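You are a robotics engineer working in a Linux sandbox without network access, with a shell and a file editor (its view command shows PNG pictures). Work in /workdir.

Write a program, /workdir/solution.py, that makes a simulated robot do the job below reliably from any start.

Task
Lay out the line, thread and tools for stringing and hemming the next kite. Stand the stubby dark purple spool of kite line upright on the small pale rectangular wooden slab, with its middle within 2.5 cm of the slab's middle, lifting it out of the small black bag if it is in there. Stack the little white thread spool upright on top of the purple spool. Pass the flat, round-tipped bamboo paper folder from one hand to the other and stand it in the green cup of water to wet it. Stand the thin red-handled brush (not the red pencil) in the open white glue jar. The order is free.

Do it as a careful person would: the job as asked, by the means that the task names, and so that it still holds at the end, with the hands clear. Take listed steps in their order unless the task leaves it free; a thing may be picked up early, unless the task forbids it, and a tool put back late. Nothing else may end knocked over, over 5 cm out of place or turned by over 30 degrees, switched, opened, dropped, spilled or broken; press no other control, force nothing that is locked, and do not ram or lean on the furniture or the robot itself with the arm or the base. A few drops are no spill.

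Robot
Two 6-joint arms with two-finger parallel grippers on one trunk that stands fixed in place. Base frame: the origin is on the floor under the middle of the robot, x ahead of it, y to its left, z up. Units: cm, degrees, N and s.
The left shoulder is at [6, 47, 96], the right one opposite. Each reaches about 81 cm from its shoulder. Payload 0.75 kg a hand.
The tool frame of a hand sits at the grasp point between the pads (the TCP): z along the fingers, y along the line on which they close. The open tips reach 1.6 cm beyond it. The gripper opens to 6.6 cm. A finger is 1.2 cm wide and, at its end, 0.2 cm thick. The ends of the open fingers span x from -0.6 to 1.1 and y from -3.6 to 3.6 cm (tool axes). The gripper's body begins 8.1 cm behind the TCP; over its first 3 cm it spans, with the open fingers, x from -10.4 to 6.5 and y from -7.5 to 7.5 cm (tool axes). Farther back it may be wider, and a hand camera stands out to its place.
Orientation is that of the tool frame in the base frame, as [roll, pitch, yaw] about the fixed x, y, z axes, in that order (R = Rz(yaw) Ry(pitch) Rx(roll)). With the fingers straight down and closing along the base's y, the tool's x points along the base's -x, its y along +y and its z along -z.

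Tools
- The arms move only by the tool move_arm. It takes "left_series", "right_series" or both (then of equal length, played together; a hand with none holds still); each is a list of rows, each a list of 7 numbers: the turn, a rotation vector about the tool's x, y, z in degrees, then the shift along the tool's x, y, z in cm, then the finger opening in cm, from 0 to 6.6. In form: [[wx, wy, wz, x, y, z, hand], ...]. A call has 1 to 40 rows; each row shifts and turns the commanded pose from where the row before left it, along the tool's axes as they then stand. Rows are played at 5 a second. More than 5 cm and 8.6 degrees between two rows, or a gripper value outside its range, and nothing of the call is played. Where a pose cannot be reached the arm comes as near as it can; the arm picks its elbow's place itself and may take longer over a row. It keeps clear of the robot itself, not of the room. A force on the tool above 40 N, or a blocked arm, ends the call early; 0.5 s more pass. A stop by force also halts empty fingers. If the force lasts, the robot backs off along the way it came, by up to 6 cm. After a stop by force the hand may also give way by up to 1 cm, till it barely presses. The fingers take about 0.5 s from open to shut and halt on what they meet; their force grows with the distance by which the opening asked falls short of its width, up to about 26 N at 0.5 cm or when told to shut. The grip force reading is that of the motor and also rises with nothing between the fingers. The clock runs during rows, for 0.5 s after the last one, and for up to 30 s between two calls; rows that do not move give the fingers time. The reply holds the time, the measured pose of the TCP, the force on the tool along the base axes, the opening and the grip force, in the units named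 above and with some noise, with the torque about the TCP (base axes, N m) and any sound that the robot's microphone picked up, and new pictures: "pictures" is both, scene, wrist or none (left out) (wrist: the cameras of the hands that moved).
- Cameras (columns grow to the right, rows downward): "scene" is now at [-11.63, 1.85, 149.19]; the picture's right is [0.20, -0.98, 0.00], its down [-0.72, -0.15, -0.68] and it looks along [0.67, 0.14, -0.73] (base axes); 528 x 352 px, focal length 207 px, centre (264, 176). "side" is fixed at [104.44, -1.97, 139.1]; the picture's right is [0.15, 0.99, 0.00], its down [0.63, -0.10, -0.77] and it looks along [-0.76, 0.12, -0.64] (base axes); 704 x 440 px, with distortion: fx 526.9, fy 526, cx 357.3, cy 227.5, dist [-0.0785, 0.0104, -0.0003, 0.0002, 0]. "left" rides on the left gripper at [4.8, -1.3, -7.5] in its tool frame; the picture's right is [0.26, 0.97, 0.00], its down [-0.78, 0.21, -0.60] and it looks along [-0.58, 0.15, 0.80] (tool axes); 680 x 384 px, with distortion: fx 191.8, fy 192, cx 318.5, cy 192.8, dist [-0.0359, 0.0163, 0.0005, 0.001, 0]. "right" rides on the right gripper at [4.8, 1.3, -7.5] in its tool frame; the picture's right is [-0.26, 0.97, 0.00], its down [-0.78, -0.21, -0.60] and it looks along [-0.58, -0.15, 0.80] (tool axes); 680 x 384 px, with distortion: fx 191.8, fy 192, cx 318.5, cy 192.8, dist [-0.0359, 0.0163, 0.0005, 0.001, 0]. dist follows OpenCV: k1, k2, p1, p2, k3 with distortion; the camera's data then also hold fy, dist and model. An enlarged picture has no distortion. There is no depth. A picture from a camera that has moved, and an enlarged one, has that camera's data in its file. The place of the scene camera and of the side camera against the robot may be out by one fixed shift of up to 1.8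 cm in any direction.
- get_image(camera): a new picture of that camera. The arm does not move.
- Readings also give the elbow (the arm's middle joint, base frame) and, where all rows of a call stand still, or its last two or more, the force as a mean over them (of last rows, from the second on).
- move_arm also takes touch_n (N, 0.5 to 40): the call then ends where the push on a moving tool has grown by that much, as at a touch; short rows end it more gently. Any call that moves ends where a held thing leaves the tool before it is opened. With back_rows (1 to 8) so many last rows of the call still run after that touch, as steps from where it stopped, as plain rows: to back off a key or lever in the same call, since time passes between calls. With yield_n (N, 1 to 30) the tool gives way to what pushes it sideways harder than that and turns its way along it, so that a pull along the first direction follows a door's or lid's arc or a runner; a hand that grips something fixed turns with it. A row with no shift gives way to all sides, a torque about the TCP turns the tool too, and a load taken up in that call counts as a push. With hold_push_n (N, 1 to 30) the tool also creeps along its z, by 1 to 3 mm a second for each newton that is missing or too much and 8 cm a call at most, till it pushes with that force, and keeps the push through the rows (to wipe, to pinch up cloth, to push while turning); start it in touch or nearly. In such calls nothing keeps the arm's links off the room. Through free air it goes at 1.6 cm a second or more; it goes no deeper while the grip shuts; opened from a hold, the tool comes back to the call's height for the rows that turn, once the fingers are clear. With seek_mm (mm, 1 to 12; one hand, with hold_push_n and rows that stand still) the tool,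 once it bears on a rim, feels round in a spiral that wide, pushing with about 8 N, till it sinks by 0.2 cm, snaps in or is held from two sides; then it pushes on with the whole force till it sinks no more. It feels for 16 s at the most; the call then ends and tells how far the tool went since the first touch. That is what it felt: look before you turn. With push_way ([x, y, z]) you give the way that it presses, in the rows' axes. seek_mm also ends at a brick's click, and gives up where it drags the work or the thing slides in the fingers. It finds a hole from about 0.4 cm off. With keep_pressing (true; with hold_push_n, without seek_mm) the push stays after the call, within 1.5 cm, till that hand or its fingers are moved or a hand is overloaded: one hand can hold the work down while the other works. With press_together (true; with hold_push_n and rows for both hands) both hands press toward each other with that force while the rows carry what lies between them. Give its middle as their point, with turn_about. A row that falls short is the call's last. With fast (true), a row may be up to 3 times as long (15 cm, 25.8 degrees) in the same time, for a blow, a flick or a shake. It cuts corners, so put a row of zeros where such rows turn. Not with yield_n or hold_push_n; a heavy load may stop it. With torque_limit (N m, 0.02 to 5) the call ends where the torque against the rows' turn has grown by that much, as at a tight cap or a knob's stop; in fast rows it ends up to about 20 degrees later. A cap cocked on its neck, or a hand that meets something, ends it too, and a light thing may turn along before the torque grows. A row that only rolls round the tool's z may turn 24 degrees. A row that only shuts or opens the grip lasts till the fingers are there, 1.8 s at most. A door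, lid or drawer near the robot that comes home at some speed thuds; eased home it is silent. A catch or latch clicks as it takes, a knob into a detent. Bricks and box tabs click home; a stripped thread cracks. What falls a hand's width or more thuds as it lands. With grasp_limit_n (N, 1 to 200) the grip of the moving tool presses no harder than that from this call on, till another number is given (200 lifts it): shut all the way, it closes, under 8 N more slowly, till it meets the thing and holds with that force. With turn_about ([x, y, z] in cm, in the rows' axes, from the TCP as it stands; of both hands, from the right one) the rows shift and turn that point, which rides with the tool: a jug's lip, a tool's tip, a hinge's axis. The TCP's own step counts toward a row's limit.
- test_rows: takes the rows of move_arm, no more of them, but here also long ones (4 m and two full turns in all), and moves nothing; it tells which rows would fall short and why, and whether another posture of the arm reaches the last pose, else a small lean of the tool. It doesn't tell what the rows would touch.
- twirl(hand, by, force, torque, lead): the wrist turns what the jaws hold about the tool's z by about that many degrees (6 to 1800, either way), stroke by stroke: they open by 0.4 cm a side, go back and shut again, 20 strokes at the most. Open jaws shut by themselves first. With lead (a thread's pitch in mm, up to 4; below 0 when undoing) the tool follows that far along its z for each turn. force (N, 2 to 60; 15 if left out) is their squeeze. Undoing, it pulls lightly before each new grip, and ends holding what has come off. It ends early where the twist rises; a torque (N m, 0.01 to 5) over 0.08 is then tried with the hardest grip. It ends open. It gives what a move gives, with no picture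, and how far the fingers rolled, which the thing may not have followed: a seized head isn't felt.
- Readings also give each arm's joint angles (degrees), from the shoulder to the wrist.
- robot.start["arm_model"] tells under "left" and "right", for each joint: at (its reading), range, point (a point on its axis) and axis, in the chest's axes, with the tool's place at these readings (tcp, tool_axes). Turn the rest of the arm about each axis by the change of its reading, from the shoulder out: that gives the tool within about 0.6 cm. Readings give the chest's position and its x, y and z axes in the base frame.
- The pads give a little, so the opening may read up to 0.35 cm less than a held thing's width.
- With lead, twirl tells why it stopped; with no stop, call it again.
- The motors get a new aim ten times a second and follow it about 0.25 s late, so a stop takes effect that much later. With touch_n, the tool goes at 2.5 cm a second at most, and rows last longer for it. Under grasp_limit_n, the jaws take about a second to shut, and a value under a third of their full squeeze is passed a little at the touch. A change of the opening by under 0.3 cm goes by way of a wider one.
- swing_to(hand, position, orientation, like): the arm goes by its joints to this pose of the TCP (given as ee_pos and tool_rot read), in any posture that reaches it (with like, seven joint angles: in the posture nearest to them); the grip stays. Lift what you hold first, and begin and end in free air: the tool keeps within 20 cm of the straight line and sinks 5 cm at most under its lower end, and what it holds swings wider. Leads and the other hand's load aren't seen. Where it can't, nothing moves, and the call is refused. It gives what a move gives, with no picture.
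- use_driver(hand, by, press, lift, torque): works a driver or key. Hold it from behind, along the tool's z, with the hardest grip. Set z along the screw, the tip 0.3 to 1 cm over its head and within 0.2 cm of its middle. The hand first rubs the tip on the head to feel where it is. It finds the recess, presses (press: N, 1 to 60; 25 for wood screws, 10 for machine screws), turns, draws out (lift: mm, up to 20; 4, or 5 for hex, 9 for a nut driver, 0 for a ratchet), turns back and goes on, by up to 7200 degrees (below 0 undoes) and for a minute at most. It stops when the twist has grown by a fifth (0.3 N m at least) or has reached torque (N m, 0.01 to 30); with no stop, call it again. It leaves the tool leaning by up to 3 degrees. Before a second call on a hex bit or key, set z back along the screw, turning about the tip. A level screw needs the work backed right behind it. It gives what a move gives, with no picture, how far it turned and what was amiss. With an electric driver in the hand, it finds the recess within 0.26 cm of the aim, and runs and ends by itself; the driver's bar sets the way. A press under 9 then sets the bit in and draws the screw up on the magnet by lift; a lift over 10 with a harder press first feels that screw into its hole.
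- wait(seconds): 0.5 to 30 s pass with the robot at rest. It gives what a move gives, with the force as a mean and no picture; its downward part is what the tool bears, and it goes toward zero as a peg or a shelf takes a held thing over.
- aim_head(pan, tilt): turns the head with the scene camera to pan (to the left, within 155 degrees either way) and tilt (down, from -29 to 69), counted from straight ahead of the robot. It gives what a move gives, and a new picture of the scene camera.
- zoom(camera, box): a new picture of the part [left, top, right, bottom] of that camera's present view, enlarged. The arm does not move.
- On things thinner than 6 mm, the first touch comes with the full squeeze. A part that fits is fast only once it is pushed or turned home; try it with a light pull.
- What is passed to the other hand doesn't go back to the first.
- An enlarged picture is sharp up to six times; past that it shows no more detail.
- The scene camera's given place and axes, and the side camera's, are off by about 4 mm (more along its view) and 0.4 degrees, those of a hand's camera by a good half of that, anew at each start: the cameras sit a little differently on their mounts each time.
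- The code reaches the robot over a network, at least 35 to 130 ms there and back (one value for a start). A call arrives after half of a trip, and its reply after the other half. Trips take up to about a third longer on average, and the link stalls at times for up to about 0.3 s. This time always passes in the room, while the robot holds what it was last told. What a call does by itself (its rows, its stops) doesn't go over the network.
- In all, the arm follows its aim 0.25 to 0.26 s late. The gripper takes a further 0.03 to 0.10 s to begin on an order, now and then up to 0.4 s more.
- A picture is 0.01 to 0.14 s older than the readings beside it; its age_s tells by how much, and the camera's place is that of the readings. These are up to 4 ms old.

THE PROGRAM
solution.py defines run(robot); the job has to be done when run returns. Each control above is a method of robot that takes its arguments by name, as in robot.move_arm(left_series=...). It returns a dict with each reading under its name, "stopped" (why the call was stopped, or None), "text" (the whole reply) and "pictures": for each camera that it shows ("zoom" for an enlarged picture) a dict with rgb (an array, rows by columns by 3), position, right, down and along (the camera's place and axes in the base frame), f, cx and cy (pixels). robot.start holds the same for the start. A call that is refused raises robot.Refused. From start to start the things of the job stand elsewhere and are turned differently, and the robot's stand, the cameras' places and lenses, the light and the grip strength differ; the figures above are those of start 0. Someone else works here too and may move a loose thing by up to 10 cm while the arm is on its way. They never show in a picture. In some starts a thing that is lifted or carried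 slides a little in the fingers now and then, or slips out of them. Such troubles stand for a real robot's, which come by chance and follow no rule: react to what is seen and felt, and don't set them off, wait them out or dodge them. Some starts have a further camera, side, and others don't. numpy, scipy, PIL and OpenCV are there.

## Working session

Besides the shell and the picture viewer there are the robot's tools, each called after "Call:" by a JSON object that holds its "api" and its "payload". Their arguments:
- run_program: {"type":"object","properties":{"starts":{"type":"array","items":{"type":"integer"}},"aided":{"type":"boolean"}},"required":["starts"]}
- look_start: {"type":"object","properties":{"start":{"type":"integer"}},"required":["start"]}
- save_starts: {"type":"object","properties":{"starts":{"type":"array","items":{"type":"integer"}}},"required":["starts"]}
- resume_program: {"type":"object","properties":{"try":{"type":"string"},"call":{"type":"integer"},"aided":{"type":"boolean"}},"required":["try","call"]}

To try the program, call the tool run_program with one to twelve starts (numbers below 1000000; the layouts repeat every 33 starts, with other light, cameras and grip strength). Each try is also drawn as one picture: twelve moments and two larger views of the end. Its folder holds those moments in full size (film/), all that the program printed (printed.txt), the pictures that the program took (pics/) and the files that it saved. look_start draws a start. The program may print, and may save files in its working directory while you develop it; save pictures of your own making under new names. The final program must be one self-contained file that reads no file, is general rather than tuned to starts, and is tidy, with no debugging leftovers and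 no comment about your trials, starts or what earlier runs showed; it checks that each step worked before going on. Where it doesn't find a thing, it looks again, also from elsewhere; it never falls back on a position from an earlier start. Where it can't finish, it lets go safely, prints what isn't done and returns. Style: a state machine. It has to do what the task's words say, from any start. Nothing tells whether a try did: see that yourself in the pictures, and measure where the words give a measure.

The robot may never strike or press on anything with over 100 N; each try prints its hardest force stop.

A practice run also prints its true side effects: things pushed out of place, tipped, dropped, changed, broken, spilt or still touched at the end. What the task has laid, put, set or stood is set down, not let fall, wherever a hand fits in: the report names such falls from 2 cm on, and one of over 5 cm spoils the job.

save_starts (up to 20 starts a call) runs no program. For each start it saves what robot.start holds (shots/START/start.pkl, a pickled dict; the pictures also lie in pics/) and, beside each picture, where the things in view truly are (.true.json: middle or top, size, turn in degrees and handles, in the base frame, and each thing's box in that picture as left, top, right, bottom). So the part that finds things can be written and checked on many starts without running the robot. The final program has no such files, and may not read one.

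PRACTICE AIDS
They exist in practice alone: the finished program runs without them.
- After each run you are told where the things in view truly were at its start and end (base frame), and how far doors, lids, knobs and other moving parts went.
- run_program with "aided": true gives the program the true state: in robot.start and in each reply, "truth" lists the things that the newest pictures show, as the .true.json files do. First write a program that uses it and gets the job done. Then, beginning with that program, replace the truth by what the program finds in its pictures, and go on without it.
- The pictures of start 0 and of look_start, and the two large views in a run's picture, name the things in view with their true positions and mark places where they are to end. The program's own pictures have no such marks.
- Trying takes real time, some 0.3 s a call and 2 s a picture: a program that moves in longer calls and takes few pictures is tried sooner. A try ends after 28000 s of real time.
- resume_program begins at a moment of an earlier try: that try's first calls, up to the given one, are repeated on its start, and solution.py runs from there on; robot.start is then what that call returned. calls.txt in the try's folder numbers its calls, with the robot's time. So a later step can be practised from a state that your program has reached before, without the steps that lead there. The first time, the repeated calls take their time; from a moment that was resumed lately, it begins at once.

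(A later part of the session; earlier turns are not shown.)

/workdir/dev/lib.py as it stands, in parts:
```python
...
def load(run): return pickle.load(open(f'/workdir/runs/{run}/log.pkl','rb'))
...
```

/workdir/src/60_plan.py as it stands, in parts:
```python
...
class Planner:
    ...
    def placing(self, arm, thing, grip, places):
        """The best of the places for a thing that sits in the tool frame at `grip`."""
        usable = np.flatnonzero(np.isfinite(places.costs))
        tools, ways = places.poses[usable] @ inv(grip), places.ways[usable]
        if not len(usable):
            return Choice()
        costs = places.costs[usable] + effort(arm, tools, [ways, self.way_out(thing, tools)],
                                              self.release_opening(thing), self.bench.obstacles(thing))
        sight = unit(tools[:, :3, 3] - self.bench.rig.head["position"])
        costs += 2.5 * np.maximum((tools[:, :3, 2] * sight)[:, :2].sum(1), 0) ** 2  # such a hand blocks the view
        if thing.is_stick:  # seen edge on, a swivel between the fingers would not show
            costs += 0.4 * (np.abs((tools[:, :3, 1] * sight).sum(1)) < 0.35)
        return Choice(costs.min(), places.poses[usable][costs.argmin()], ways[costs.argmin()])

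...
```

Call:
{"api": "run_program", "payload": {"starts": [616,617,618,619,620,621,622,623,624,625,626]}}

```text
start 616: the program ran to its end; ended at 250 s after 168 calls; force stops 0; side effects: none; picture: runs/041_start616/film.png
truly, at the start (base frame, cm): line spool middle [48.7, -22.7, 73.8], turned -147.0 degrees; dye sample board middle [41.0, -7.0, 72.2], turned 0.0 degrees; thread spool middle [30.0, -13.3, 73.9], turned -69.0 degrees; bamboo paper folder middle [29.0, -25.3, 72.1], turned -128.0 degrees; rinse cup middle [42.4, 24.3, 76.1], turned -97.0 degrees; glue brush middle [33.7, 3.3, 72.1], turned 179.0 degrees; glue jar middle [49.6, 9.6, 76.4], turned 104.0 degrees; paper offcut middle [54.0, -8.7, 72.0], its own corners [[51.8, -4.8, 71.8], [52.8, -10.0, 72.2], [55.7, -13.0, 71.8], [54.9, -2.6, 71.8]], 100% lying open; paper offcut middle [57.2, -5.3, 71.9], its own corners [[55.0, -2.3, 71.8], [51.9, -4.6, 71.8], [60.8, -8.6, 71.8], [60.5, -5.3, 71.8]], 100% lying open; paper offcut middle [60.2, -2.0, 71.9], its own corners [[58.2, -0.7, 72.3], [58.5, -4.4, 71.9], [61.7, -5.5, 71.8], [61.8, 0.4, 71.8]], 100% lying open; paper offcut middle [53.5, -15.8, 72.0], its own corners [[49.9, -14.4, 71.8], [51.0, -17.0, 71.8], [54.4, -17.3, 72.1], [56.8, -14.5, 71.8]], 100% lying open; small open bag middle [55.6, -22.8, 73.4]; paper offcut middle [57.3, -13.5, 72.0], its own corners [[55.2, -12.7, 71.9], [55.7, -13.7, 71.9], [59.5, -15.0, 71.8], [58.1, -12.8, 71.8]], 100% lying open; paper offcut middle [59.7, -11.4, 72.0], its own corners [[59.2, -8.9, 71.8], [58.3, -13.0, 71.8], [60.8, -12.3, 72.0], [60.9, -10.3, 71.8]], 100% lying open
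truly, at the end (base frame, cm): line spool middle [41.0, -6.8, 74.7], turned 50.0 degrees; dye sample board middle [41.0, -7.0, 72.2], turned 0.0 degrees; thread spool middle [40.8, -6.9, 78.8], turned -149.0 degrees; bamboo paper folder middle [42.9, 25.9, 79.3], turned -105.0 degrees; rinse cup middle [42.4, 24.3, 76.1], turned -97.0 degrees; glue brush middle [49.1, 7.8, 80.6], turned 71.0 degrees; glue jar middle [49.6, 9.6, 76.4], turned 104.0 degrees; small open bag middle [55.6, -22.9, 73.4]; paper offcut middle [53.5, -15.8, 72.0], its own corners [[49.9, -14.4, 71.8], [51.0, -17.0, 71.8], [54.4, -17.3, 72.1], [56.8, -14.5, 71.8]], 100% lying open; paper offcut middle [57.3, -13.5, 72.0], its own corners [[55.2, -12.7, 71.9], [55.7, -13.7, 71.9], [59.5, -15.0, 71.8], [58.1, -12.8, 71.8]], 100% lying open; paper offcut middle [54.0, -8.7, 72.0], its own corners [[51.8, -4.8, 71.8], [52.8, -10.0, 72.2], [55.7, -13.0, 71.8], [54.9, -2.6, 71.8]], 100% lying open; paper offcut middle [59.7, -11.4, 72.0], its own corners [[59.2, -8.9, 71.8], [58.3, -13.0, 71.8], [60.8, -12.3, 72.0], [60.9, -10.3, 71.8]], 100% lying open; paper strip middle [73.3, -30.0, 72.0], its own corners [[64.8, -28.2, 72.0], [65.1, -30.7, 72.0], [82.0, -31.1, 72.0], [81.3, -29.0, 72.0]], 100% lying open
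Setback: the left arm fell short: stopped in row 9 (left hand): the held thing left the tool; the commanded pose is now the measured one
All done.

start 617: the program ran to its end; ended at 233 s after 167 calls; force stops 0; side effects: none; picture: runs/041_start617/film.png
truly, at the start (base frame, cm): line spool middle [54.6, -19.3, 73.8], turned 145.0 degrees; dye sample board middle [34.3, -4.8, 72.2], turned 85.0 degrees; thread spool middle [24.9, 4.9, 73.9], turned 130.0 degrees; bamboo paper folder middle [26.4, -21.2, 72.1], turned 25.0 degrees; rinse cup middle [30.4, 33.2, 76.1], turned -68.0 degrees; glue brush middle [35.8, 11.7, 72.1], turned -10.0 degrees; glue jar middle [32.8, 20.9, 76.4], turned -179.0 degrees; paper offcut middle [48.5, -10.8, 72.0], its own corners [[44.9, -9.4, 71.8], [46.0, -12.0, 71.8], [49.4, -12.3, 72.1], [51.8, -9.5, 71.8]], 100% lying open; paper offcut middle [49.0, -3.7, 72.0], its own corners [[46.8, 0.2, 71.8], [47.8, -5.0, 72.2], [50.7, -8.0, 71.8], [49.9, 2.4, 71.8]], 100% lying open; small open bag middle [53.0, -18.9, 73.4]; paper offcut middle [52.3, -8.5, 72.0], its own corners [[50.2, -7.7, 71.9], [50.7, -8.7, 71.9], [54.5, -10.0, 71.8], [53.1, -7.8, 71.8]], 100% lying open; paper offcut middle [54.7, -6.4, 72.0], its own corners [[54.2, -3.9, 71.8], [53.3, -8.0, 71.8], [55.8, -7.3, 72.0], [55.9, -5.3, 71.8]], 100% lying open; paper offcut middle [52.2, -0.3, 71.9], its own corners [[50.0, 2.7, 71.8], [46.9, 0.4, 71.8], [55.8, -3.6, 71.8], [55.5, -0.3, 71.8]], 100% lying open; paper offcut middle [55.2, 3.0, 71.9], its own corners [[53.2, 4.3, 72.3], [53.5, 0.6, 71.9], [56.7, -0.5, 71.8], [56.8, 5.4, 71.8]], 100% lying open
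truly, at the end (base frame, cm): line spool middle [34.3, -4.7, 74.7], turned 144.0 degrees; dye sample board middle [34.3, -4.8, 72.2], turned 85.0 degrees; thread spool middle [34.2, -4.4, 78.8], turned -147.0 degrees; bamboo paper folder middle [32.2, 32.7, 78.8], turned 163.0 degrees; rinse cup middle [30.4, 33.2, 76.1], turned -68.0 degrees; glue brush middle [33.1, 22.2, 79.9], turned -94.0 degrees; glue jar middle [32.8, 20.9, 76.4], turned -179.0 degrees; small open bag middle [53.0, -18.9, 73.4]; paper offcut middle [48.5, -10.8, 72.0], its own corners [[44.9, -9.4, 71.8], [46.0, -12.0, 71.8], [49.4, -12.3, 72.1], [51.8, -9.5, 71.8]], 100% lying open; paper strip middle [68.3, -25.0, 72.0], its own corners [[59.8, -23.2, 72.0], [60.1, -25.7, 72.0], [77.0, -26.1, 72.0], [76.3, -24.0, 72.0]], 100% lying open; paper offcut middle [52.3, -8.5, 72.0], its own corners [[50.2, -7.7, 71.9], [50.7, -8.7, 71.9], [54.5, -10.0, 71.8], [53.1, -7.8, 71.8]], 100% lying open; paper offcut middle [54.7, -6.4, 72.0], its own corners [[54.2, -3.9, 71.8], [53.3, -8.0, 71.8], [55.8, -7.3, 72.0], [55.9, -5.3, 71.8]], 100% lying open
All done.

start 618: the program ran to its end; ended at 225 s after 149 calls; force stops 0; side effects: none; picture: runs/041_start618/film.png
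truly, at the start (base frame, cm): line spool middle [53.1, -26.6, 73.8], turned 78.0 degrees; dye sample board middle [34.6, -12.3, 72.2], turned -105.0 degrees; thread spool middle [32.3, 0.1, 73.9], turned -167.0 degrees; bamboo paper folder middle [25.4, -33.9, 72.1], turned -6.0 degrees; rinse cup middle [25.5, 21.0, 76.1], turned 159.0 degrees; glue brush middle [39.4, 10.8, 72.1], turned -93.0 degrees; glue jar middle [50.2, 7.3, 76.4], turned 43.0 degrees; paper offcut middle [49.0, -13.7, 72.0], its own corners [[46.8, -9.8, 71.8], [47.8, -15.0, 72.2], [50.7, -18.0, 71.8], [49.9, -7.6, 71.8]], 100% lying open; paper offcut middle [52.2, -10.3, 71.9], its own corners [[50.0, -7.3, 71.8], [46.9, -9.6, 71.8], [55.8, -13.6, 71.8], [55.5, -10.3, 71.8]], 100% lying open; paper offcut middle [55.2, -7.0, 71.9], its own corners [[53.2, -5.7, 72.3], [53.5, -9.4, 71.9], [56.7, -10.5, 71.8], [56.8, -4.6, 71.8]], 100% lying open; paper offcut middle [48.5, -20.8, 72.0], its own corners [[44.9, -19.4, 71.8], [46.0, -22.0, 71.8], [49.4, -22.3, 72.1], [51.8, -19.5, 71.8]], 100% lying open; paper offcut middle [54.7, -16.4, 72.0], its own corners [[54.2, -13.9, 71.8], [53.3, -18.0, 71.8], [55.8, -17.3, 72.0], [55.9, -15.3, 71.8]], 100% lying open; paper offcut middle [52.3, -18.5, 72.0], its own corners [[50.2, -17.7, 71.9], [50.7, -18.7, 71.9], [54.5, -20.0, 71.8], [53.1, -17.8, 71.8]], 100% lying open
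truly, at the end (base frame, cm): line spool middle [34.7, -12.1, 74.7], turned 150.0 degrees; dye sample board middle [34.6, -12.3, 72.2], turned -105.0 degrees; thread spool middle [34.7, -12.2, 78.8], turned -139.0 degrees; bamboo paper folder middle [27.3, 21.2, 78.6], turned -173.0 degrees; rinse cup middle [25.5, 21.0, 76.1], turned 159.0 degrees; glue brush middle [49.6, 5.5, 80.6], turned 66.0 degrees; glue jar middle [50.2, 7.3, 76.4], turned 43.0 degrees; small open bag middle [54.2, -29.5, 73.5]; paper offcut middle [48.5, -20.8, 72.0], its own corners [[44.9, -19.4, 71.8], [46.0, -22.0, 71.8], [49.4, -22.3, 72.1], [51.8, -19.5, 71.8]], 100% lying open; paper offcut middle [52.3, -18.5, 72.0], its own corners [[50.2, -17.7, 71.9], [50.7, -18.7, 71.9], [54.5, -20.0, 71.8], [53.1, -17.8, 71.8]], 100% lying open; paper offcut middle [54.7, -16.4, 72.0], its own corners [[54.2, -13.9, 71.8], [53.3, -18.0, 71.8], [55.8, -17.3, 72.0], [55.9, -15.3, 71.8]], 100% lying open; paper offcut middle [49.0, -13.7, 72.0], its own corners [[46.8, -9.8, 71.8], [47.8, -15.0, 72.2], [50.7, -18.0, 71.8], [49.9, -7.6, 71.8]], 100% lying open; paper strip middle [68.3, -35.0, 72.0], its own corners [[59.8, -33.2, 72.0], [60.1, -35.7, 72.0], [77.0, -36.1, 72.0], [76.3, -34.0, 72.0]], 100% lying open; paper offcut middle [52.2, -10.3, 71.9], its own corners [[50.0, -7.3, 71.8], [46.9, -9.6, 71.8], [55.8, -13.6, 71.8], [55.5, -10.3, 71.8]], 100% lying open; paper offcut middle [55.2, -7.0, 71.9], its own corners [[53.2, -5.7, 72.3], [53.5, -9.4, 71.9], [56.7, -10.5, 71.8], [56.8, -4.6, 71.8]], 100% lying open
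All done.

start 619: the program ran to its end; ended at 349 s after 239 calls; force stops 0; side effects: none; picture: runs/041_start619/film.png
truly, at the start (base frame, cm): line spool middle [52.0, -29.2, 73.8], turned -118.0 degrees; dye sample board middle [38.4, -3.7, 72.2], turned -178.0 degrees; thread spool middle [26.1, -7.0, 73.9], turned -82.0 degrees; bamboo paper folder middle [28.0, -21.0, 72.1], turned -93.0 degrees; rinse cup middle [32.7, 32.2, 76.1], turned 26.0 degrees; glue brush middle [27.4, 10.6, 72.1], turned -67.0 degrees; glue jar middle [55.3, 25.3, 76.4], turned -158.0 degrees; paper offcut middle [53.5, -15.8, 72.0], its own corners [[49.9, -14.4, 71.8], [51.0, -17.0, 71.8], [54.4, -17.3, 72.1], [56.8, -14.5, 71.8]], 100% lying open; paper offcut middle [54.0, -8.7, 72.0], its own corners [[51.8, -4.8, 71.8], [52.8, -10.0, 72.2], [55.7, -13.0, 71.8], [54.9, -2.6, 71.8]], 100% lying open; small open bag middle [55.7, -23.2, 73.7]; paper offcut middle [57.2, -5.3, 71.9], its own corners [[55.0, -2.3, 71.8], [51.9, -4.6, 71.8], [60.8, -8.6, 71.8], [60.5, -5.3, 71.8]], 100% lying open; paper offcut middle [57.3, -13.5, 72.0], its own corners [[55.2, -12.7, 71.9], [55.7, -13.7, 71.9], [59.5, -15.0, 71.8], [58.1, -12.8, 71.8]], 100% lying open; paper offcut middle [60.2, -2.0, 71.9], its own corners [[58.2, -0.7, 72.3], [58.5, -4.4, 71.9], [61.7, -5.5, 71.8], [61.8, 0.4, 71.8]], 100% lying open; paper offcut middle [59.7, -11.4, 72.0], its own corners [[59.2, -8.9, 71.8], [58.3, -13.0, 71.8], [60.8, -12.3, 72.0], [60.9, -10.3, 71.8]], 100% lying open
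truly, at the end (base frame, cm): line spool middle [38.2, -3.9, 74.7], turned -38.0 degrees; dye sample board middle [38.4, -3.7, 72.2], turned -178.0 degrees; thread spool middle [38.2, -4.0, 78.8], turned -176.0 degrees; bamboo paper folder middle [33.8, 30.9, 79.2], turned 131.0 degrees; rinse cup middle [32.7, 32.2, 76.1], turned 26.0 degrees; glue brush middle [55.5, 23.9, 79.9], turned 97.0 degrees; glue jar middle [55.3, 25.3, 76.4], turned -158.0 degrees; small open bag middle [57.2, -25.6, 73.4]; paper offcut middle [53.5, -15.8, 72.0], its own corners [[49.9, -14.4, 71.8], [51.0, -17.0, 71.8], [54.4, -17.3, 72.1], [56.8, -14.5, 71.8]], 100% lying open; paper offcut middle [57.3, -13.5, 72.0], its own corners [[55.2, -12.7, 71.9], [55.7, -13.7, 71.9], [59.5, -15.0, 71.8], [58.1, -12.8, 71.8]], 100% lying open; paper strip middle [73.3, -30.0, 72.0], its own corners [[64.8, -28.2, 72.0], [65.1, -30.7, 72.0], [82.0, -31.1, 72.0], [81.3, -29.0, 72.0]], 100% lying open; paper offcut middle [59.7, -11.4, 72.0], its own corners [[59.2, -8.9, 71.8], [58.3, -13.0, 71.8], [60.8, -12.3, 72.0], [60.9, -10.3, 71.8]], 100% lying open; paper offcut middle [54.0, -8.7, 72.0], its own corners [[51.8, -4.8, 71.8], [52.8, -10.0, 72.2], [55.7, -13.0, 71.8], [54.9, -2.6, 71.8]], 100% lying open; paper offcut middle [57.2, -5.3, 71.9], its own corners [[55.0, -2.3, 71.8], [51.9, -4.6, 71.8], [60.8, -8.6, 71.8], [60.5, -5.3, 71.8]], 100% lying open
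All done.

start 620: the program ran to its end; ended at 214 s after 152 calls; force stops 0; side effects: none; picture: runs/041_start620/film.png
truly, at the start (base frame, cm): line spool middle [55.0, -20.5, 73.8], turned -22.0 degrees; dye sample board middle [41.0, -2.0, 72.2], turned 0.0 degrees; thread spool middle [29.2, -4.6, 73.9], turned 109.0 degrees; bamboo paper folder middle [33.2, -16.1, 72.1], turned 164.0 degrees; rinse cup middle [42.9, 38.5, 76.1], turned 36.0 degrees; glue brush middle [28.3, 12.4, 72.1], turned -60.0 degrees; glue jar middle [46.3, 23.4, 76.4], turned -46.0 degrees; paper offcut middle [53.5, -10.8, 72.0], its own corners [[49.9, -9.4, 71.8], [51.0, -12.0, 71.8], [54.4, -12.3, 72.1], [56.8, -9.5, 71.8]], 100% lying open; small open bag middle [55.5, -17.8, 73.4]; paper offcut middle [54.0, -3.7, 72.0], its own corners [[51.8, 0.2, 71.8], [52.8, -5.0, 72.2], [55.7, -8.0, 71.8], [54.9, 2.4, 71.8]], 100% lying open; paper offcut middle [57.3, -8.5, 72.0], its own corners [[55.2, -7.7, 71.9], [55.7, -8.7, 71.9], [59.5, -9.9, 71.8], [58.1, -7.8, 71.8]], 100% lying open; paper offcut middle [57.2, -0.3, 71.9], its own corners [[55.0, 2.7, 71.8], [51.9, 0.5, 71.8], [60.8, -3.6, 71.8], [60.5, -0.3, 71.8]], 100% lying open
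truly, at the end (base frame, cm): line spool middle [41.1, -2.0, 74.7], turned 7.0 degrees; dye sample board middle [41.0, -2.0, 72.2], turned 0.0 degrees; thread spool middle [41.1, -2.1, 78.8], turned 163.0 degrees; bamboo paper folder middle [44.0, 40.0, 78.7], turned -126.0 degrees; rinse cup middle [42.9, 38.5, 76.1], turned 36.0 degrees; glue brush middle [45.5, 22.2, 79.9], turned 60.0 degrees; glue jar middle [46.3, 23.4, 76.4], turned -46.0 degrees; small open bag middle [55.5, -17.8, 73.4]; paper offcut middle [53.5, -10.8, 72.0], its own corners [[49.9, -9.4, 71.8], [51.0, -12.0, 71.8], [54.4, -12.3, 72.1], [56.8, -9.5, 71.8]], 100% lying open; paper offcut middle [57.3, -8.5, 72.0], its own corners [[55.2, -7.7, 71.9], [55.7, -8.7, 71.9], [59.5, -9.9, 71.8], [58.1, -7.8, 71.8]], 100% lying open; paper strip middle [73.3, -25.0, 72.0], its own corners [[64.8, -23.2, 72.0], [65.1, -25.7, 72.0], [82.0, -26.1, 72.0], [81.3, -24.0, 72.0]], 100% lying open; paper offcut middle [59.7, -6.4, 72.0], its own corners [[59.2, -3.9, 71.8], [58.3, -8.0, 71.8], [60.8, -7.3, 72.0], [60.9, -5.3, 71.8]], 100% lying open
All done.

start 621: the program ran to its end; ended at 216 s after 151 calls; force stops 0; side effects: none; picture: runs/041_start621/film.png
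truly, at the start (base frame, cm): line spool middle [57.3, -21.2, 73.8], turned -45.0 degrees; dye sample board middle [41.2, -4.8, 72.2], turned 154.0 degrees; thread spool middle [28.4, -11.8, 73.9], turned 17.0 degrees; bamboo paper folder middle [30.8, -24.8, 72.1], turned 42.0 degrees; rinse cup middle [41.5, 16.1, 76.1], turned -164.0 degrees; glue brush middle [35.2, 9.0, 72.1], turned 0.0 degrees; glue jar middle [51.7, 26.2, 76.4], turned -98.0 degrees; paper offcut middle [53.5, -15.8, 72.0], its own corners [[49.9, -14.4, 71.8], [51.0, -17.0, 71.8], [54.4, -17.3, 72.1], [56.8, -14.5, 71.8]], 100% lying open; small open bag middle [55.5, -22.8, 73.4]; paper offcut middle [54.0, -8.7, 72.0], its own corners [[51.8, -4.8, 71.8], [52.8, -10.0, 72.2], [55.7, -13.0, 71.8], [54.9, -2.6, 71.8]], 100% lying open; paper offcut middle [57.3, -13.5, 72.0], its own corners [[55.2, -12.7, 71.9], [55.7, -13.7, 71.9], [59.5, -14.9, 71.8], [58.1, -12.8, 71.8]], 100% lying open; paper offcut middle [59.7, -11.4, 72.0], its own corners [[59.2, -8.9, 71.8], [58.3, -13.0, 71.8], [60.8, -12.3, 72.0], [60.9, -10.3, 71.8]], 100% lying open; paper offcut middle [57.2, -5.3, 71.9], its own corners [[55.0, -2.3, 71.8], [51.9, -4.5, 71.8], [60.8, -8.6, 71.8], [60.5, -5.3, 71.8]], 100% lying open; paper offcut middle [60.2, -2.0, 71.9], its own corners [[58.2, -0.7, 72.3], [58.5, -4.4, 71.9], [61.7, -5.5, 71.8], [61.8, 0.5, 71.8]], 100% lying open
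truly, at the end (base frame, cm): line spool middle [40.9, -5.0, 74.7], turned -22.0 degrees; dye sample board middle [41.2, -4.8, 72.2], turned 154.0 degrees; thread spool middle [40.8, -5.0, 78.8], turned -78.0 degrees; bamboo paper folder middle [41.1, 17.7, 79.3], turned -83.0 degrees; rinse cup middle [41.5, 16.1, 76.1], turned -164.0 degrees; glue brush middle [52.1, 24.4, 80.5], turned 104.0 degrees; glue jar middle [51.7, 26.2, 76.4], turned -98.0 degrees; small open bag middle [55.5, -22.8, 73.4]; paper offcut middle [53.5, -15.8, 72.0], its own corners [[49.9, -14.4, 71.8], [51.0, -17.0, 71.8], [54.4, -17.3, 72.1], [56.8, -14.5, 71.8]], 100% lying open; paper offcut middle [57.3, -13.5, 72.0], its own corners [[55.2, -12.7, 71.9], [55.7, -13.7, 71.9], [59.5, -14.9, 71.8], [58.1, -12.8, 71.8]], 100% lying open; paper offcut middle [59.7, -11.4, 72.0], its own corners [[59.2, -8.9, 71.8], [58.3, -13.0, 71.8], [60.8, -12.3, 72.0], [60.9, -10.3, 71.8]], 100% lying open; paper offcut middle [54.0, -8.7, 72.0], its own corners [[51.8, -4.8, 71.8], [52.8, -10.0, 72.2], [55.7, -13.0, 71.8], [54.9, -2.6, 71.8]], 100% lying open; paper strip middle [73.3, -30.0, 72.0], its own corners [[64.8, -28.2, 72.0], [65.1, -30.7, 72.0], [82.0, -31.1, 72.0], [81.3, -29.0, 72.0]], 100% lying open; paper offcut middle [57.2, -5.3, 71.9], its own corners [[55.0, -2.3, 71.8], [51.9, -4.5, 71.8], [60.8, -8.6, 71.8], [60.5, -5.3, 71.8]], 100% lying open
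All done.

start 622: the program ran to its end; ended at 238 s after 155 calls; force stops 0; side effects: none; picture: runs/041_start622/film.png
truly, at the start (base frame, cm): line spool middle [46.5, -22.7, 73.8], turned 180.0 degrees; dye sample board middle [27.2, -8.5, 72.2], turned 40.0 degrees; thread spool middle [25.9, 4.9, 73.9], turned 51.0 degrees; bamboo paper folder middle [36.2, -24.6, 72.1], turned -32.0 degrees; rinse cup middle [30.9, 32.3, 76.1], turned 46.0 degrees; glue brush middle [28.1, 12.2, 72.1], turned 163.0 degrees; glue jar middle [46.9, 6.1, 76.4], turned 11.0 degrees; paper offcut middle [49.0, -8.7, 72.0], its own corners [[46.8, -4.8, 71.8], [47.8, -10.0, 72.2], [50.7, -13.0, 71.8], [49.9, -2.6, 71.8]], 100% lying open; paper offcut middle [52.2, -5.3, 71.9], its own corners [[50.0, -2.3, 71.8], [46.9, -4.6, 71.8], [55.8, -8.6, 71.8], [55.5, -5.3, 71.8]], 100% lying open; paper offcut middle [55.2, -2.0, 71.9], its own corners [[53.2, -0.7, 72.3], [53.5, -4.4, 71.9], [56.7, -5.5, 71.8], [56.8, 0.4, 71.8]], 100% lying open; small open bag middle [47.1, -23.2, 73.4]; paper offcut middle [48.5, -15.8, 72.0], its own corners [[44.9, -14.4, 71.8], [46.0, -17.0, 71.8], [49.4, -17.3, 72.1], [51.8, -14.5, 71.8]], 100% lying open; paper offcut middle [52.3, -13.5, 72.0], its own corners [[50.2, -12.7, 71.9], [50.7, -13.7, 71.9], [54.5, -15.0, 71.8], [53.1, -12.8, 71.8]], 100% lying open; paper offcut middle [54.7, -11.4, 72.0], its own corners [[54.2, -8.9, 71.8], [53.3, -13.0, 71.8], [55.8, -12.3, 72.0], [55.9, -10.3, 71.8]], 100% lying open
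truly, at the end (base frame, cm): line spool middle [26.9, -8.2, 74.7], turned 179.0 degrees; dye sample board middle [27.2, -8.5, 72.2], turned 40.0 degrees; thread spool middle [26.9, -8.0, 78.8], turned -165.0 degrees; bamboo paper folder middle [31.9, 30.9, 79.3], turned 126.0 degrees; rinse cup middle [30.9, 32.3, 76.1], turned 46.0 degrees; glue brush middle [46.3, 4.3, 80.7], turned 67.0 degrees; glue jar middle [46.9, 6.1, 76.4], turned 11.0 degrees; small open bag middle [47.1, -23.3, 73.4]; paper offcut middle [48.5, -15.8, 72.0], its own corners [[44.9, -14.4, 71.8], [46.0, -17.0, 71.8], [49.4, -17.3, 72.1], [51.8, -14.5, 71.8]], 100% lying open; paper offcut middle [52.3, -13.5, 72.0], its own corners [[50.2, -12.7, 71.9], [50.7, -13.7, 71.9], [54.5, -15.0, 71.8], [53.1, -12.8, 71.8]], 100% lying open; paper strip middle [68.3, -30.0, 72.0], its own corners [[59.8, -28.2, 72.0], [60.1, -30.7, 72.0], [77.0, -31.1, 72.0], [76.3, -29.0, 72.0]], 100% lying open; paper offcut middle [54.7, -11.4, 72.0], its own corners [[54.2, -8.9, 71.8], [53.3, -13.0, 71.8], [55.8, -12.3, 72.0], [55.9, -10.3, 71.8]], 100% lying open; paper offcut middle [49.0, -8.7, 72.0], its own corners [[46.8, -4.8, 71.8], [47.8, -10.0, 72.2], [50.7, -13.0, 71.8], [49.9, -2.6, 71.8]], 100% lying open; paper offcut middle [52.2, -5.3, 71.9], its own corners [[50.0, -2.3, 71.8], [46.9, -4.6, 71.8], [55.8, -8.6, 71.8], [55.5, -5.3, 71.8]], 100% lying open
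All done.

start 623: the program ran to its end; ended at 228 s after 159 calls; force stops 0; side effects: none; picture: runs/041_start623/film.png
truly, at the start (base frame, cm): line spool middle [48.6, -19.8, 73.8], turned -155.0 degrees; dye sample board middle [36.0, -2.0, 72.2], turned 0.0 degrees; thread spool middle [25.9, -1.8, 73.9], turned 148.0 degrees; bamboo paper folder middle [31.3, -16.4, 72.1], turned -145.0 degrees; rinse cup middle [24.1, 35.7, 76.1], turned 56.0 degrees; glue brush middle [32.1, 12.2, 72.1], turned -26.0 degrees; glue jar middle [49.5, 10.4, 76.4], turned -103.0 degrees; paper offcut middle [49.0, -3.7, 72.0], its own corners [[46.8, 0.2, 71.8], [47.8, -5.0, 72.2], [50.7, -8.0, 71.8], [49.9, 2.4, 71.8]], 100% lying open; paper offcut middle [52.2, -0.3, 71.9], its own corners [[50.0, 2.7, 71.8], [46.9, 0.5, 71.8], [55.8, -3.6, 71.8], [55.5, -0.3, 71.8]], 100% lying open; paper offcut middle [55.2, 3.0, 71.9], its own corners [[53.2, 4.3, 72.3], [53.5, 0.6, 71.9], [56.7, -0.5, 71.8], [56.8, 5.5, 71.8]], 100% lying open; paper offcut middle [48.5, -10.8, 72.0], its own corners [[44.9, -9.4, 71.8], [46.0, -12.0, 71.8], [49.4, -12.3, 72.1], [51.8, -9.5, 71.8]], 100% lying open; paper offcut middle [52.3, -8.5, 72.0], its own corners [[50.2, -7.7, 71.9], [50.7, -8.7, 71.9], [54.5, -9.9, 71.8], [53.1, -7.8, 71.8]], 100% lying open; paper offcut middle [54.7, -6.4, 72.0], its own corners [[54.2, -3.9, 71.8], [53.3, -8.0, 71.8], [55.8, -7.3, 72.0], [55.9, -5.3, 71.8]], 100% lying open; small open bag middle [50.4, -18.0, 73.4]
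truly, at the end (base frame, cm): line spool middle [36.0, -2.3, 74.7], turned -102.0 degrees; dye sample board middle [36.0, -2.0, 72.2], turned 0.0 degrees; thread spool middle [35.9, -2.3, 78.8], turned 71.0 degrees; bamboo paper folder middle [25.8, 35.1, 78.7], turned 161.0 degrees; rinse cup middle [24.1, 35.7, 76.1], turned 56.0 degrees; glue brush middle [49.2, 8.6, 80.6], turned 82.0 degrees; glue jar middle [49.5, 10.4, 76.4], turned -103.0 degrees; small open bag middle [50.4, -18.0, 73.4]; paper offcut middle [48.5, -10.8, 72.0], its own corners [[44.9, -9.4, 71.8], [46.0, -12.0, 71.8], [49.4, -12.3, 72.1], [51.8, -9.5, 71.8]], 100% lying open; paper strip middle [68.3, -25.0, 72.0], its own corners [[59.8, -23.2, 72.0], [60.1, -25.7, 72.0], [77.0, -26.1, 72.0], [76.3, -24.0, 72.0]], 100% lying open; paper offcut middle [52.3, -8.5, 72.0], its own corners [[50.2, -7.7, 71.9], [50.7, -8.7, 71.9], [54.5, -9.9, 71.8], [53.1, -7.8, 71.8]], 100% lying open; paper offcut middle [54.7, -6.4, 72.0], its own corners [[54.2, -3.9, 71.8], [53.3, -8.0, 71.8], [55.8, -7.3, 72.0], [55.9, -5.3, 71.8]], 100% lying open; paper offcut middle [49.0, -3.7, 72.0], its own corners [[46.8, 0.2, 71.8], [47.8, -5.0, 72.2], [50.7, -8.0, 71.8], [49.9, 2.4, 71.8]], 100% lying open
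Setback: the white spool is no longer in sight
All done.

start 624: the program ran to its end; ended at 225 s after 156 calls; force stops 0; side effects: none; picture: runs/041_start624/film.png
truly, at the start (base frame, cm): line spool middle [57.4, -18.2, 73.8], turned -19.0 degrees; dye sample board middle [42.2, 0.7, 72.2], turned -168.0 degrees; thread spool middle [30.3, -3.7, 73.9], turned -124.0 degrees; bamboo paper folder middle [35.8, -19.7, 72.1], turned 160.0 degrees; rinse cup middle [44.3, 32.7, 76.1], turned 93.0 degrees; glue brush middle [29.8, 24.0, 72.1], turned 62.0 degrees; glue jar middle [45.7, 16.7, 76.4], turned 20.0 degrees; paper offcut middle [53.5, -10.8, 72.0], its own corners [[49.9, -9.4, 71.8], [51.0, -12.0, 71.8], [54.4, -12.3, 72.1], [56.8, -9.5, 71.8]], 100% lying open
truly, at the end (base frame, cm): line spool middle [42.0, 0.6, 74.7], turned 1.0 degrees; dye sample board middle [42.2, 0.7, 72.2], turned -168.0 degrees; thread spool middle [42.2, 0.5, 78.8], turned -136.0 degrees; bamboo paper folder middle [45.1, 34.2, 79.2], turned -125.0 degrees; rinse cup middle [44.3, 32.7, 76.1], turned 93.0 degrees; glue brush middle [45.2, 14.9, 80.6], turned 73.0 degrees; glue jar middle [45.7, 16.7, 76.4], turned 20.0 degrees; small open bag middle [57.6, -17.4, 73.4]; paper offcut middle [53.5, -10.8, 72.0], its own corners [[49.9, -9.4, 71.8], [51.0, -12.0, 71.8], [54.4, -12.3, 72.1], [56.8, -9.5, 71.8]], 100% lying open; paper offcut middle [57.3, -8.5, 72.0], its own corners [[55.2, -7.7, 71.9], [55.7, -8.7, 71.9], [59.5, -9.9, 71.8], [58.1, -7.8, 71.8]], 100% lying open; paper strip middle [73.3, -25.0, 72.0], its own corners [[64.8, -23.2, 72.0], [65.1, -25.7, 72.0], [82.0, -26.1, 72.0], [81.3, -24.0, 72.0]], 100% lying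 open; paper offcut middle [59.7, -6.4, 72.0], its own corners [[59.2, -3.9, 71.8], [58.3, -8.0, 71.8], [60.8, -7.3, 72.0], [60.9, -5.3, 71.8]], 100% lying open
All done.

start 625: the program ran to its end; ended at 213 s after 144 calls; force stops 0; side effects: none; picture: runs/041_start625/film.png
truly, at the start (base frame, cm): line spool middle [51.3, -29.9, 73.8], turned 164.0 degrees; dye sample board middle [50.0, -7.9, 72.2], turned -6.0 degrees; thread spool middle [37.0, -5.5, 73.9], turned -123.0 degrees; bamboo paper folder middle [30.9, -22.6, 72.1], turned -104.0 degrees; rinse cup middle [38.2, 17.7, 76.1], turned 170.0 degrees; glue brush middle [39.5, 5.3, 72.1], turned -173.0 degrees; glue jar middle [54.6, 6.6, 76.4], turned 116.0 degrees; paper offcut middle [58.5, -20.8, 72.0], its own corners [[54.9, -19.4, 71.8], [56.0, -22.0, 71.8], [59.4, -22.3, 72.1], [61.8, -19.5, 71.8]], 100% lying open; small open bag middle [60.5, -27.8, 73.4]; paper offcut middle [59.0, -13.7, 72.0], its own corners [[56.8, -9.8, 71.8], [57.8, -15.0, 72.2], [60.7, -18.0, 71.8], [59.9, -7.6, 71.8]], 100% lying open; paper offcut middle [62.2, -10.3, 71.9], its own corners [[60.0, -7.3, 71.8], [56.9, -9.6, 71.8], [65.8, -13.6, 71.8], [65.5, -10.3, 71.8]], 100% lying open
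truly, at the end (base frame, cm): line spool middle [49.9, -7.9, 74.7], turned -144.0 degrees; dye sample board middle [50.0, -7.9, 72.2], turned -6.0 degrees; thread spool middle [50.1, -7.8, 78.8], turned -56.0 degrees; bamboo paper folder middle [39.4, 18.9, 79.3], turned -135.0 degrees; rinse cup middle [38.2, 17.7, 76.1], turned 170.0 degrees; glue brush middle [55.0, 4.8, 80.6], turned 96.0 degrees; glue jar middle [54.6, 6.6, 76.4], turned 116.0 degrees; small open bag middle [60.5, -27.8, 73.4]; paper offcut middle [58.5, -20.8, 72.0], its own corners [[54.9, -19.4, 71.8], [56.0, -22.0, 71.8], [59.4, -22.3, 72.1], [61.8, -19.5, 71.8]], 100% lying open; paper offcut middle [62.3, -18.5, 72.0], its own corners [[60.2, -17.7, 71.9], [60.7, -18.7, 71.9], [64.5, -20.0, 71.8], [63.1, -17.8, 71.8]], 100% lying open; paper offcut middle [59.0, -13.7, 72.0], its own corners [[56.8, -9.8, 71.8], [57.8, -15.0, 72.2], [60.7, -18.0, 71.8], [59.9, -7.6, 71.8]], 100% lying open; paper offcut middle [64.7, -16.4, 72.0], its own corners [[64.2, -13.9, 71.8], [63.3, -18.0, 71.8], [65.8, -17.3, 72.0], [65.9, -15.3, 71.8]], 100% lying open; paper offcut middle [62.2, -10.3, 71.9], its own corners [[60.0, -7.3, 71.8], [56.9, -9.6, 71.8], [65.8, -13.6, 71.8], [65.5, -10.3, 71.8]], 100% lying open
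All done.

start 626: the program ran to its end; ended at 212 s after 154 calls; force stops 0; side effects: none; picture: runs/041_start626/film.png
truly, at the start (base frame, cm): line spool middle [57.7, -24.2, 73.8], turned 89.0 degrees; dye sample board middle [40.2, -5.8, 72.2], turned 24.0 degrees; thread spool middle [28.2, -6.7, 73.9], turned 111.0 degrees; bamboo paper folder middle [31.6, -27.7, 72.1], turned -4.0 degrees; rinse cup middle [28.6, 17.5, 76.1], turned 79.0 degrees; glue brush middle [36.2, 17.1, 72.1], turned -92.0 degrees; glue jar middle [52.8, 15.1, 76.4], turned -167.0 degrees; small open bag middle [55.5, -22.8, 73.4]; paper offcut middle [53.5, -15.8, 72.0], its own corners [[49.9, -14.4, 71.8], [51.0, -17.0, 71.8], [54.4, -17.3, 72.1], [56.8, -14.5, 71.8]], 100% lying open; paper offcut middle [57.3, -13.5, 72.0], its own corners [[55.2, -12.7, 71.9], [55.7, -13.7, 71.9], [59.5, -15.0, 71.8], [58.1, -12.8, 71.8]], 100% lying open; paper offcut middle [54.0, -8.7, 72.0], its own corners [[51.8, -4.8, 71.8], [52.8, -10.0, 72.2], [55.7, -13.0, 71.8], [54.9, -2.6, 71.8]], 100% lying open; paper offcut middle [59.7, -11.4, 72.0], its own corners [[59.2, -8.9, 71.8], [58.3, -13.0, 71.8], [60.8, -12.3, 72.0], [60.9, -10.3, 71.8]], 100% lying open; paper offcut middle [57.2, -5.3, 71.9], its own corners [[55.0, -2.3, 71.8], [51.9, -4.6, 71.8], [60.8, -8.6, 71.8], [60.5, -5.3, 71.8]], 100% lying open; paper strip middle [73.3, -30.0, 72.0], its own corners [[64.8, -28.2, 72.0], [65.1, -30.7, 72.0], [82.0, -31.1, 72.0], [81.3, -29.0, 72.0]], 100% lying open; paper offcut middle [60.2, -2.0, 71.9], its own corners [[58.2, -0.7, 72.3], [58.5, -4.4, 71.9], [61.7, -5.5, 71.8], [61.8, 0.4, 71.8]], 100% lying open
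truly, at the end (base frame, cm): line spool middle [40.4, -5.8, 74.7], turned -147.0 degrees; dye sample board middle [40.2, -5.8, 72.2], turned 24.0 degrees; thread spool middle [40.3, -6.0, 78.8], turned 17.0 degrees; bamboo paper folder middle [30.1, 18.6, 78.6], turned -144.0 degrees; rinse cup middle [28.6, 17.5, 76.1], turned 79.0 degrees; glue brush middle [52.0, 13.4, 80.6], turned 66.0 degrees; glue jar middle [52.8, 15.1, 76.4], turned -167.0 degrees; small open bag middle [55.4, -22.9, 73.4]; paper offcut middle [53.5, -15.8, 72.0], its own corners [[49.9, -14.4, 71.8], [51.0, -17.0, 71.8], [54.4, -17.3, 72.1], [56.8, -14.5, 71.8]], 100% lying open; paper offcut middle [57.3, -13.5, 72.0], its own corners [[55.2, -12.7, 71.9], [55.7, -13.7, 71.9], [59.5, -15.0, 71.8], [58.1, -12.8, 71.8]], 100% lying open; paper offcut middle [54.0, -8.7, 72.0], its own corners [[51.8, -4.8, 71.8], [52.8, -10.0, 72.2], [55.7, -13.0, 71.8], [54.9, -2.6, 71.8]], 100% lying open; paper offcut middle [59.7, -11.4, 72.0], its own corners [[59.2, -8.9, 71.8], [58.3, -13.0, 71.8], [60.8, -12.3, 72.0], [60.9, -10.3, 71.8]], 100% lying open; paper strip middle [73.3, -30.0, 72.0], its own corners [[64.8, -28.2, 72.0], [65.1, -30.7, 72.0], [82.0, -31.1, 72.0], [81.3, -29.0, 72.0]], 100% lying open; paper offcut middle [57.2, -5.3, 71.9], its own corners [[55.0, -2.3, 71.8], [51.9, -4.6, 71.8], [60.8, -8.6, 71.8], [60.5, -5.3, 71.8]], 100% lying open
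All done.
```

```bash
cd /workdir && cat > /tmp/zs.py <<'E'
# zs.py RUN x,y,z half first last : crops of the scene zooms of a final-build run
import sys,glob,json,cv2,numpy as np
d=sorted(glob.glob(f'/workdir/runs/*{sys.argv[1]}'))[-1];P=np.array(eval(sys.argv[2]),float);h=float(sys.argv[3]);a,b=int(sys.argv[4]),int(sys.argv[5]);ims=[]
for f in sorted(glob.glob(d+'/pics/*_zoom.png')):
    n=int(f.split('/')[-1][:3])
    if not a<=n<=b: continue
    j=json.load(open(f[:-4]+'.json'));im=cv2.imread(f);v=P-j['position'];z=v@j['along'];F=j.get('f',j.get('fx'))
    u=np.array([j['cx']+F*(v@j['right'])/z,j['cy']+F*(v@j['down'])/z])
    if not(0<u[0]<im.shape[1] and 0<u[1]<im.shape[0]): continue
    S=210;s=S/2/(h*F/z);c=cv2.warpAffine(im,np.array([[s,0,S/2-s*u[0]],[0,s,S/2-s*u[1]]]),(S,S),flags=cv2.INTER_AREA)
    c=np.uint8(255*(c/255)**.8);cv2.putText(c,str(n),(3,14),0,.5,(0,255,255),1);ims.append(c)
ims+=[ims[0]*0]*(-len(ims)%6)
cv2.imwrite('/tmp/zs.png',np.vstack([np.hstack(ims[i:i+6]) for i in range(0,len(ims),6)]))
E
python3 /tmp/zs.py 040_start611 41,-4,72.2 16 50 150
```

```text
(no output)
```

View /tmp/zs.png

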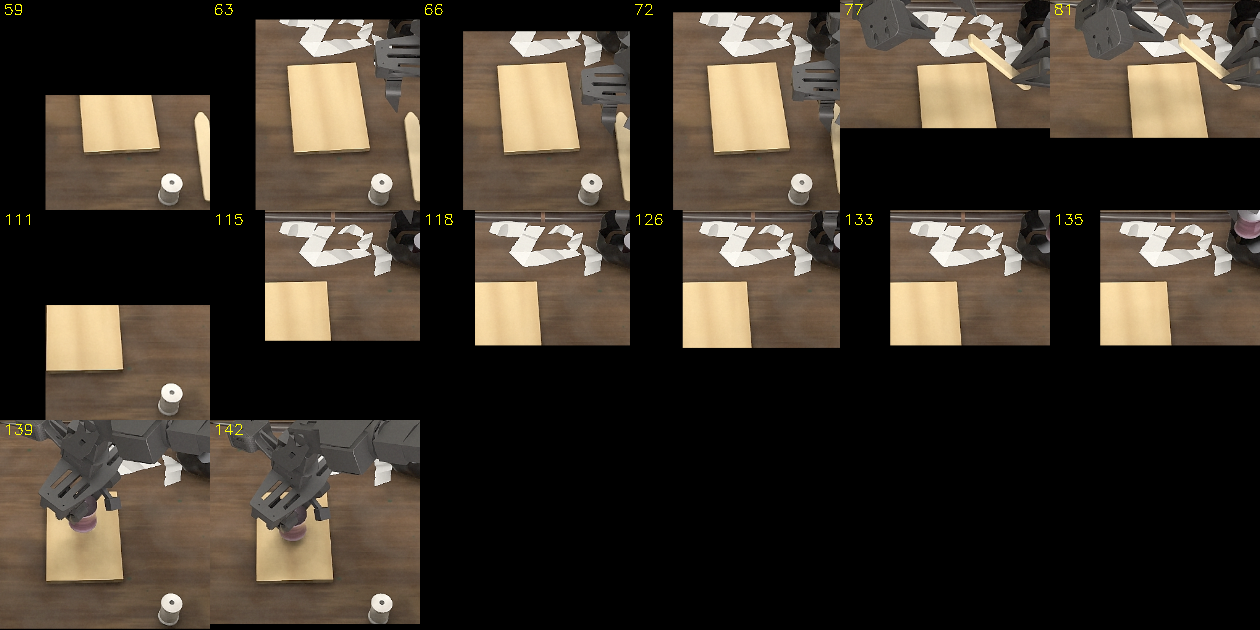

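```bash
cd /workdir && awk '$1>=140' runs/041_start623/calls.txt | awk '{printf "%s:%s ", $1,$4}'; ls runs/041_start623/pics | grep png | tail -32 | tr '\n' ' '; python3 /tmp/zs.py 041_start623 26,-2,74 12 145 200
```

```text
140:move_arm 141:move_arm 142:move_arm 143:move_arm 144:move_arm 145:get_image 146:zoom 147:move_arm 148:get_image 149:zoom 150:move_arm 151:move_arm 152:move_arm 153:move_arm 154:get_image 155:get_image 156:zoom 157:zoom 158:zoom 159:zoom 130_right.png 131_zoom.png 133_right.png 134_zoom.png 140_left.png 141_right.png 142_zoom.png 143_zoom.png 144_zoom.png 145_zoom.png 148_right.png 149_zoom.png 151_left.png 152_right.png 153_zoom.png 154_zoom.png 155_zoom.png 156_zoom.png 159_right.png 160_zoom.png 162_right.png 163_zoom.png 170_right.png 171_zoom.png 173_right.png 174_zoom.png 180_left.png 181_right.png 182_zoom.png 183_zoom.png 184_zoom.png 185_zoom.png 
```

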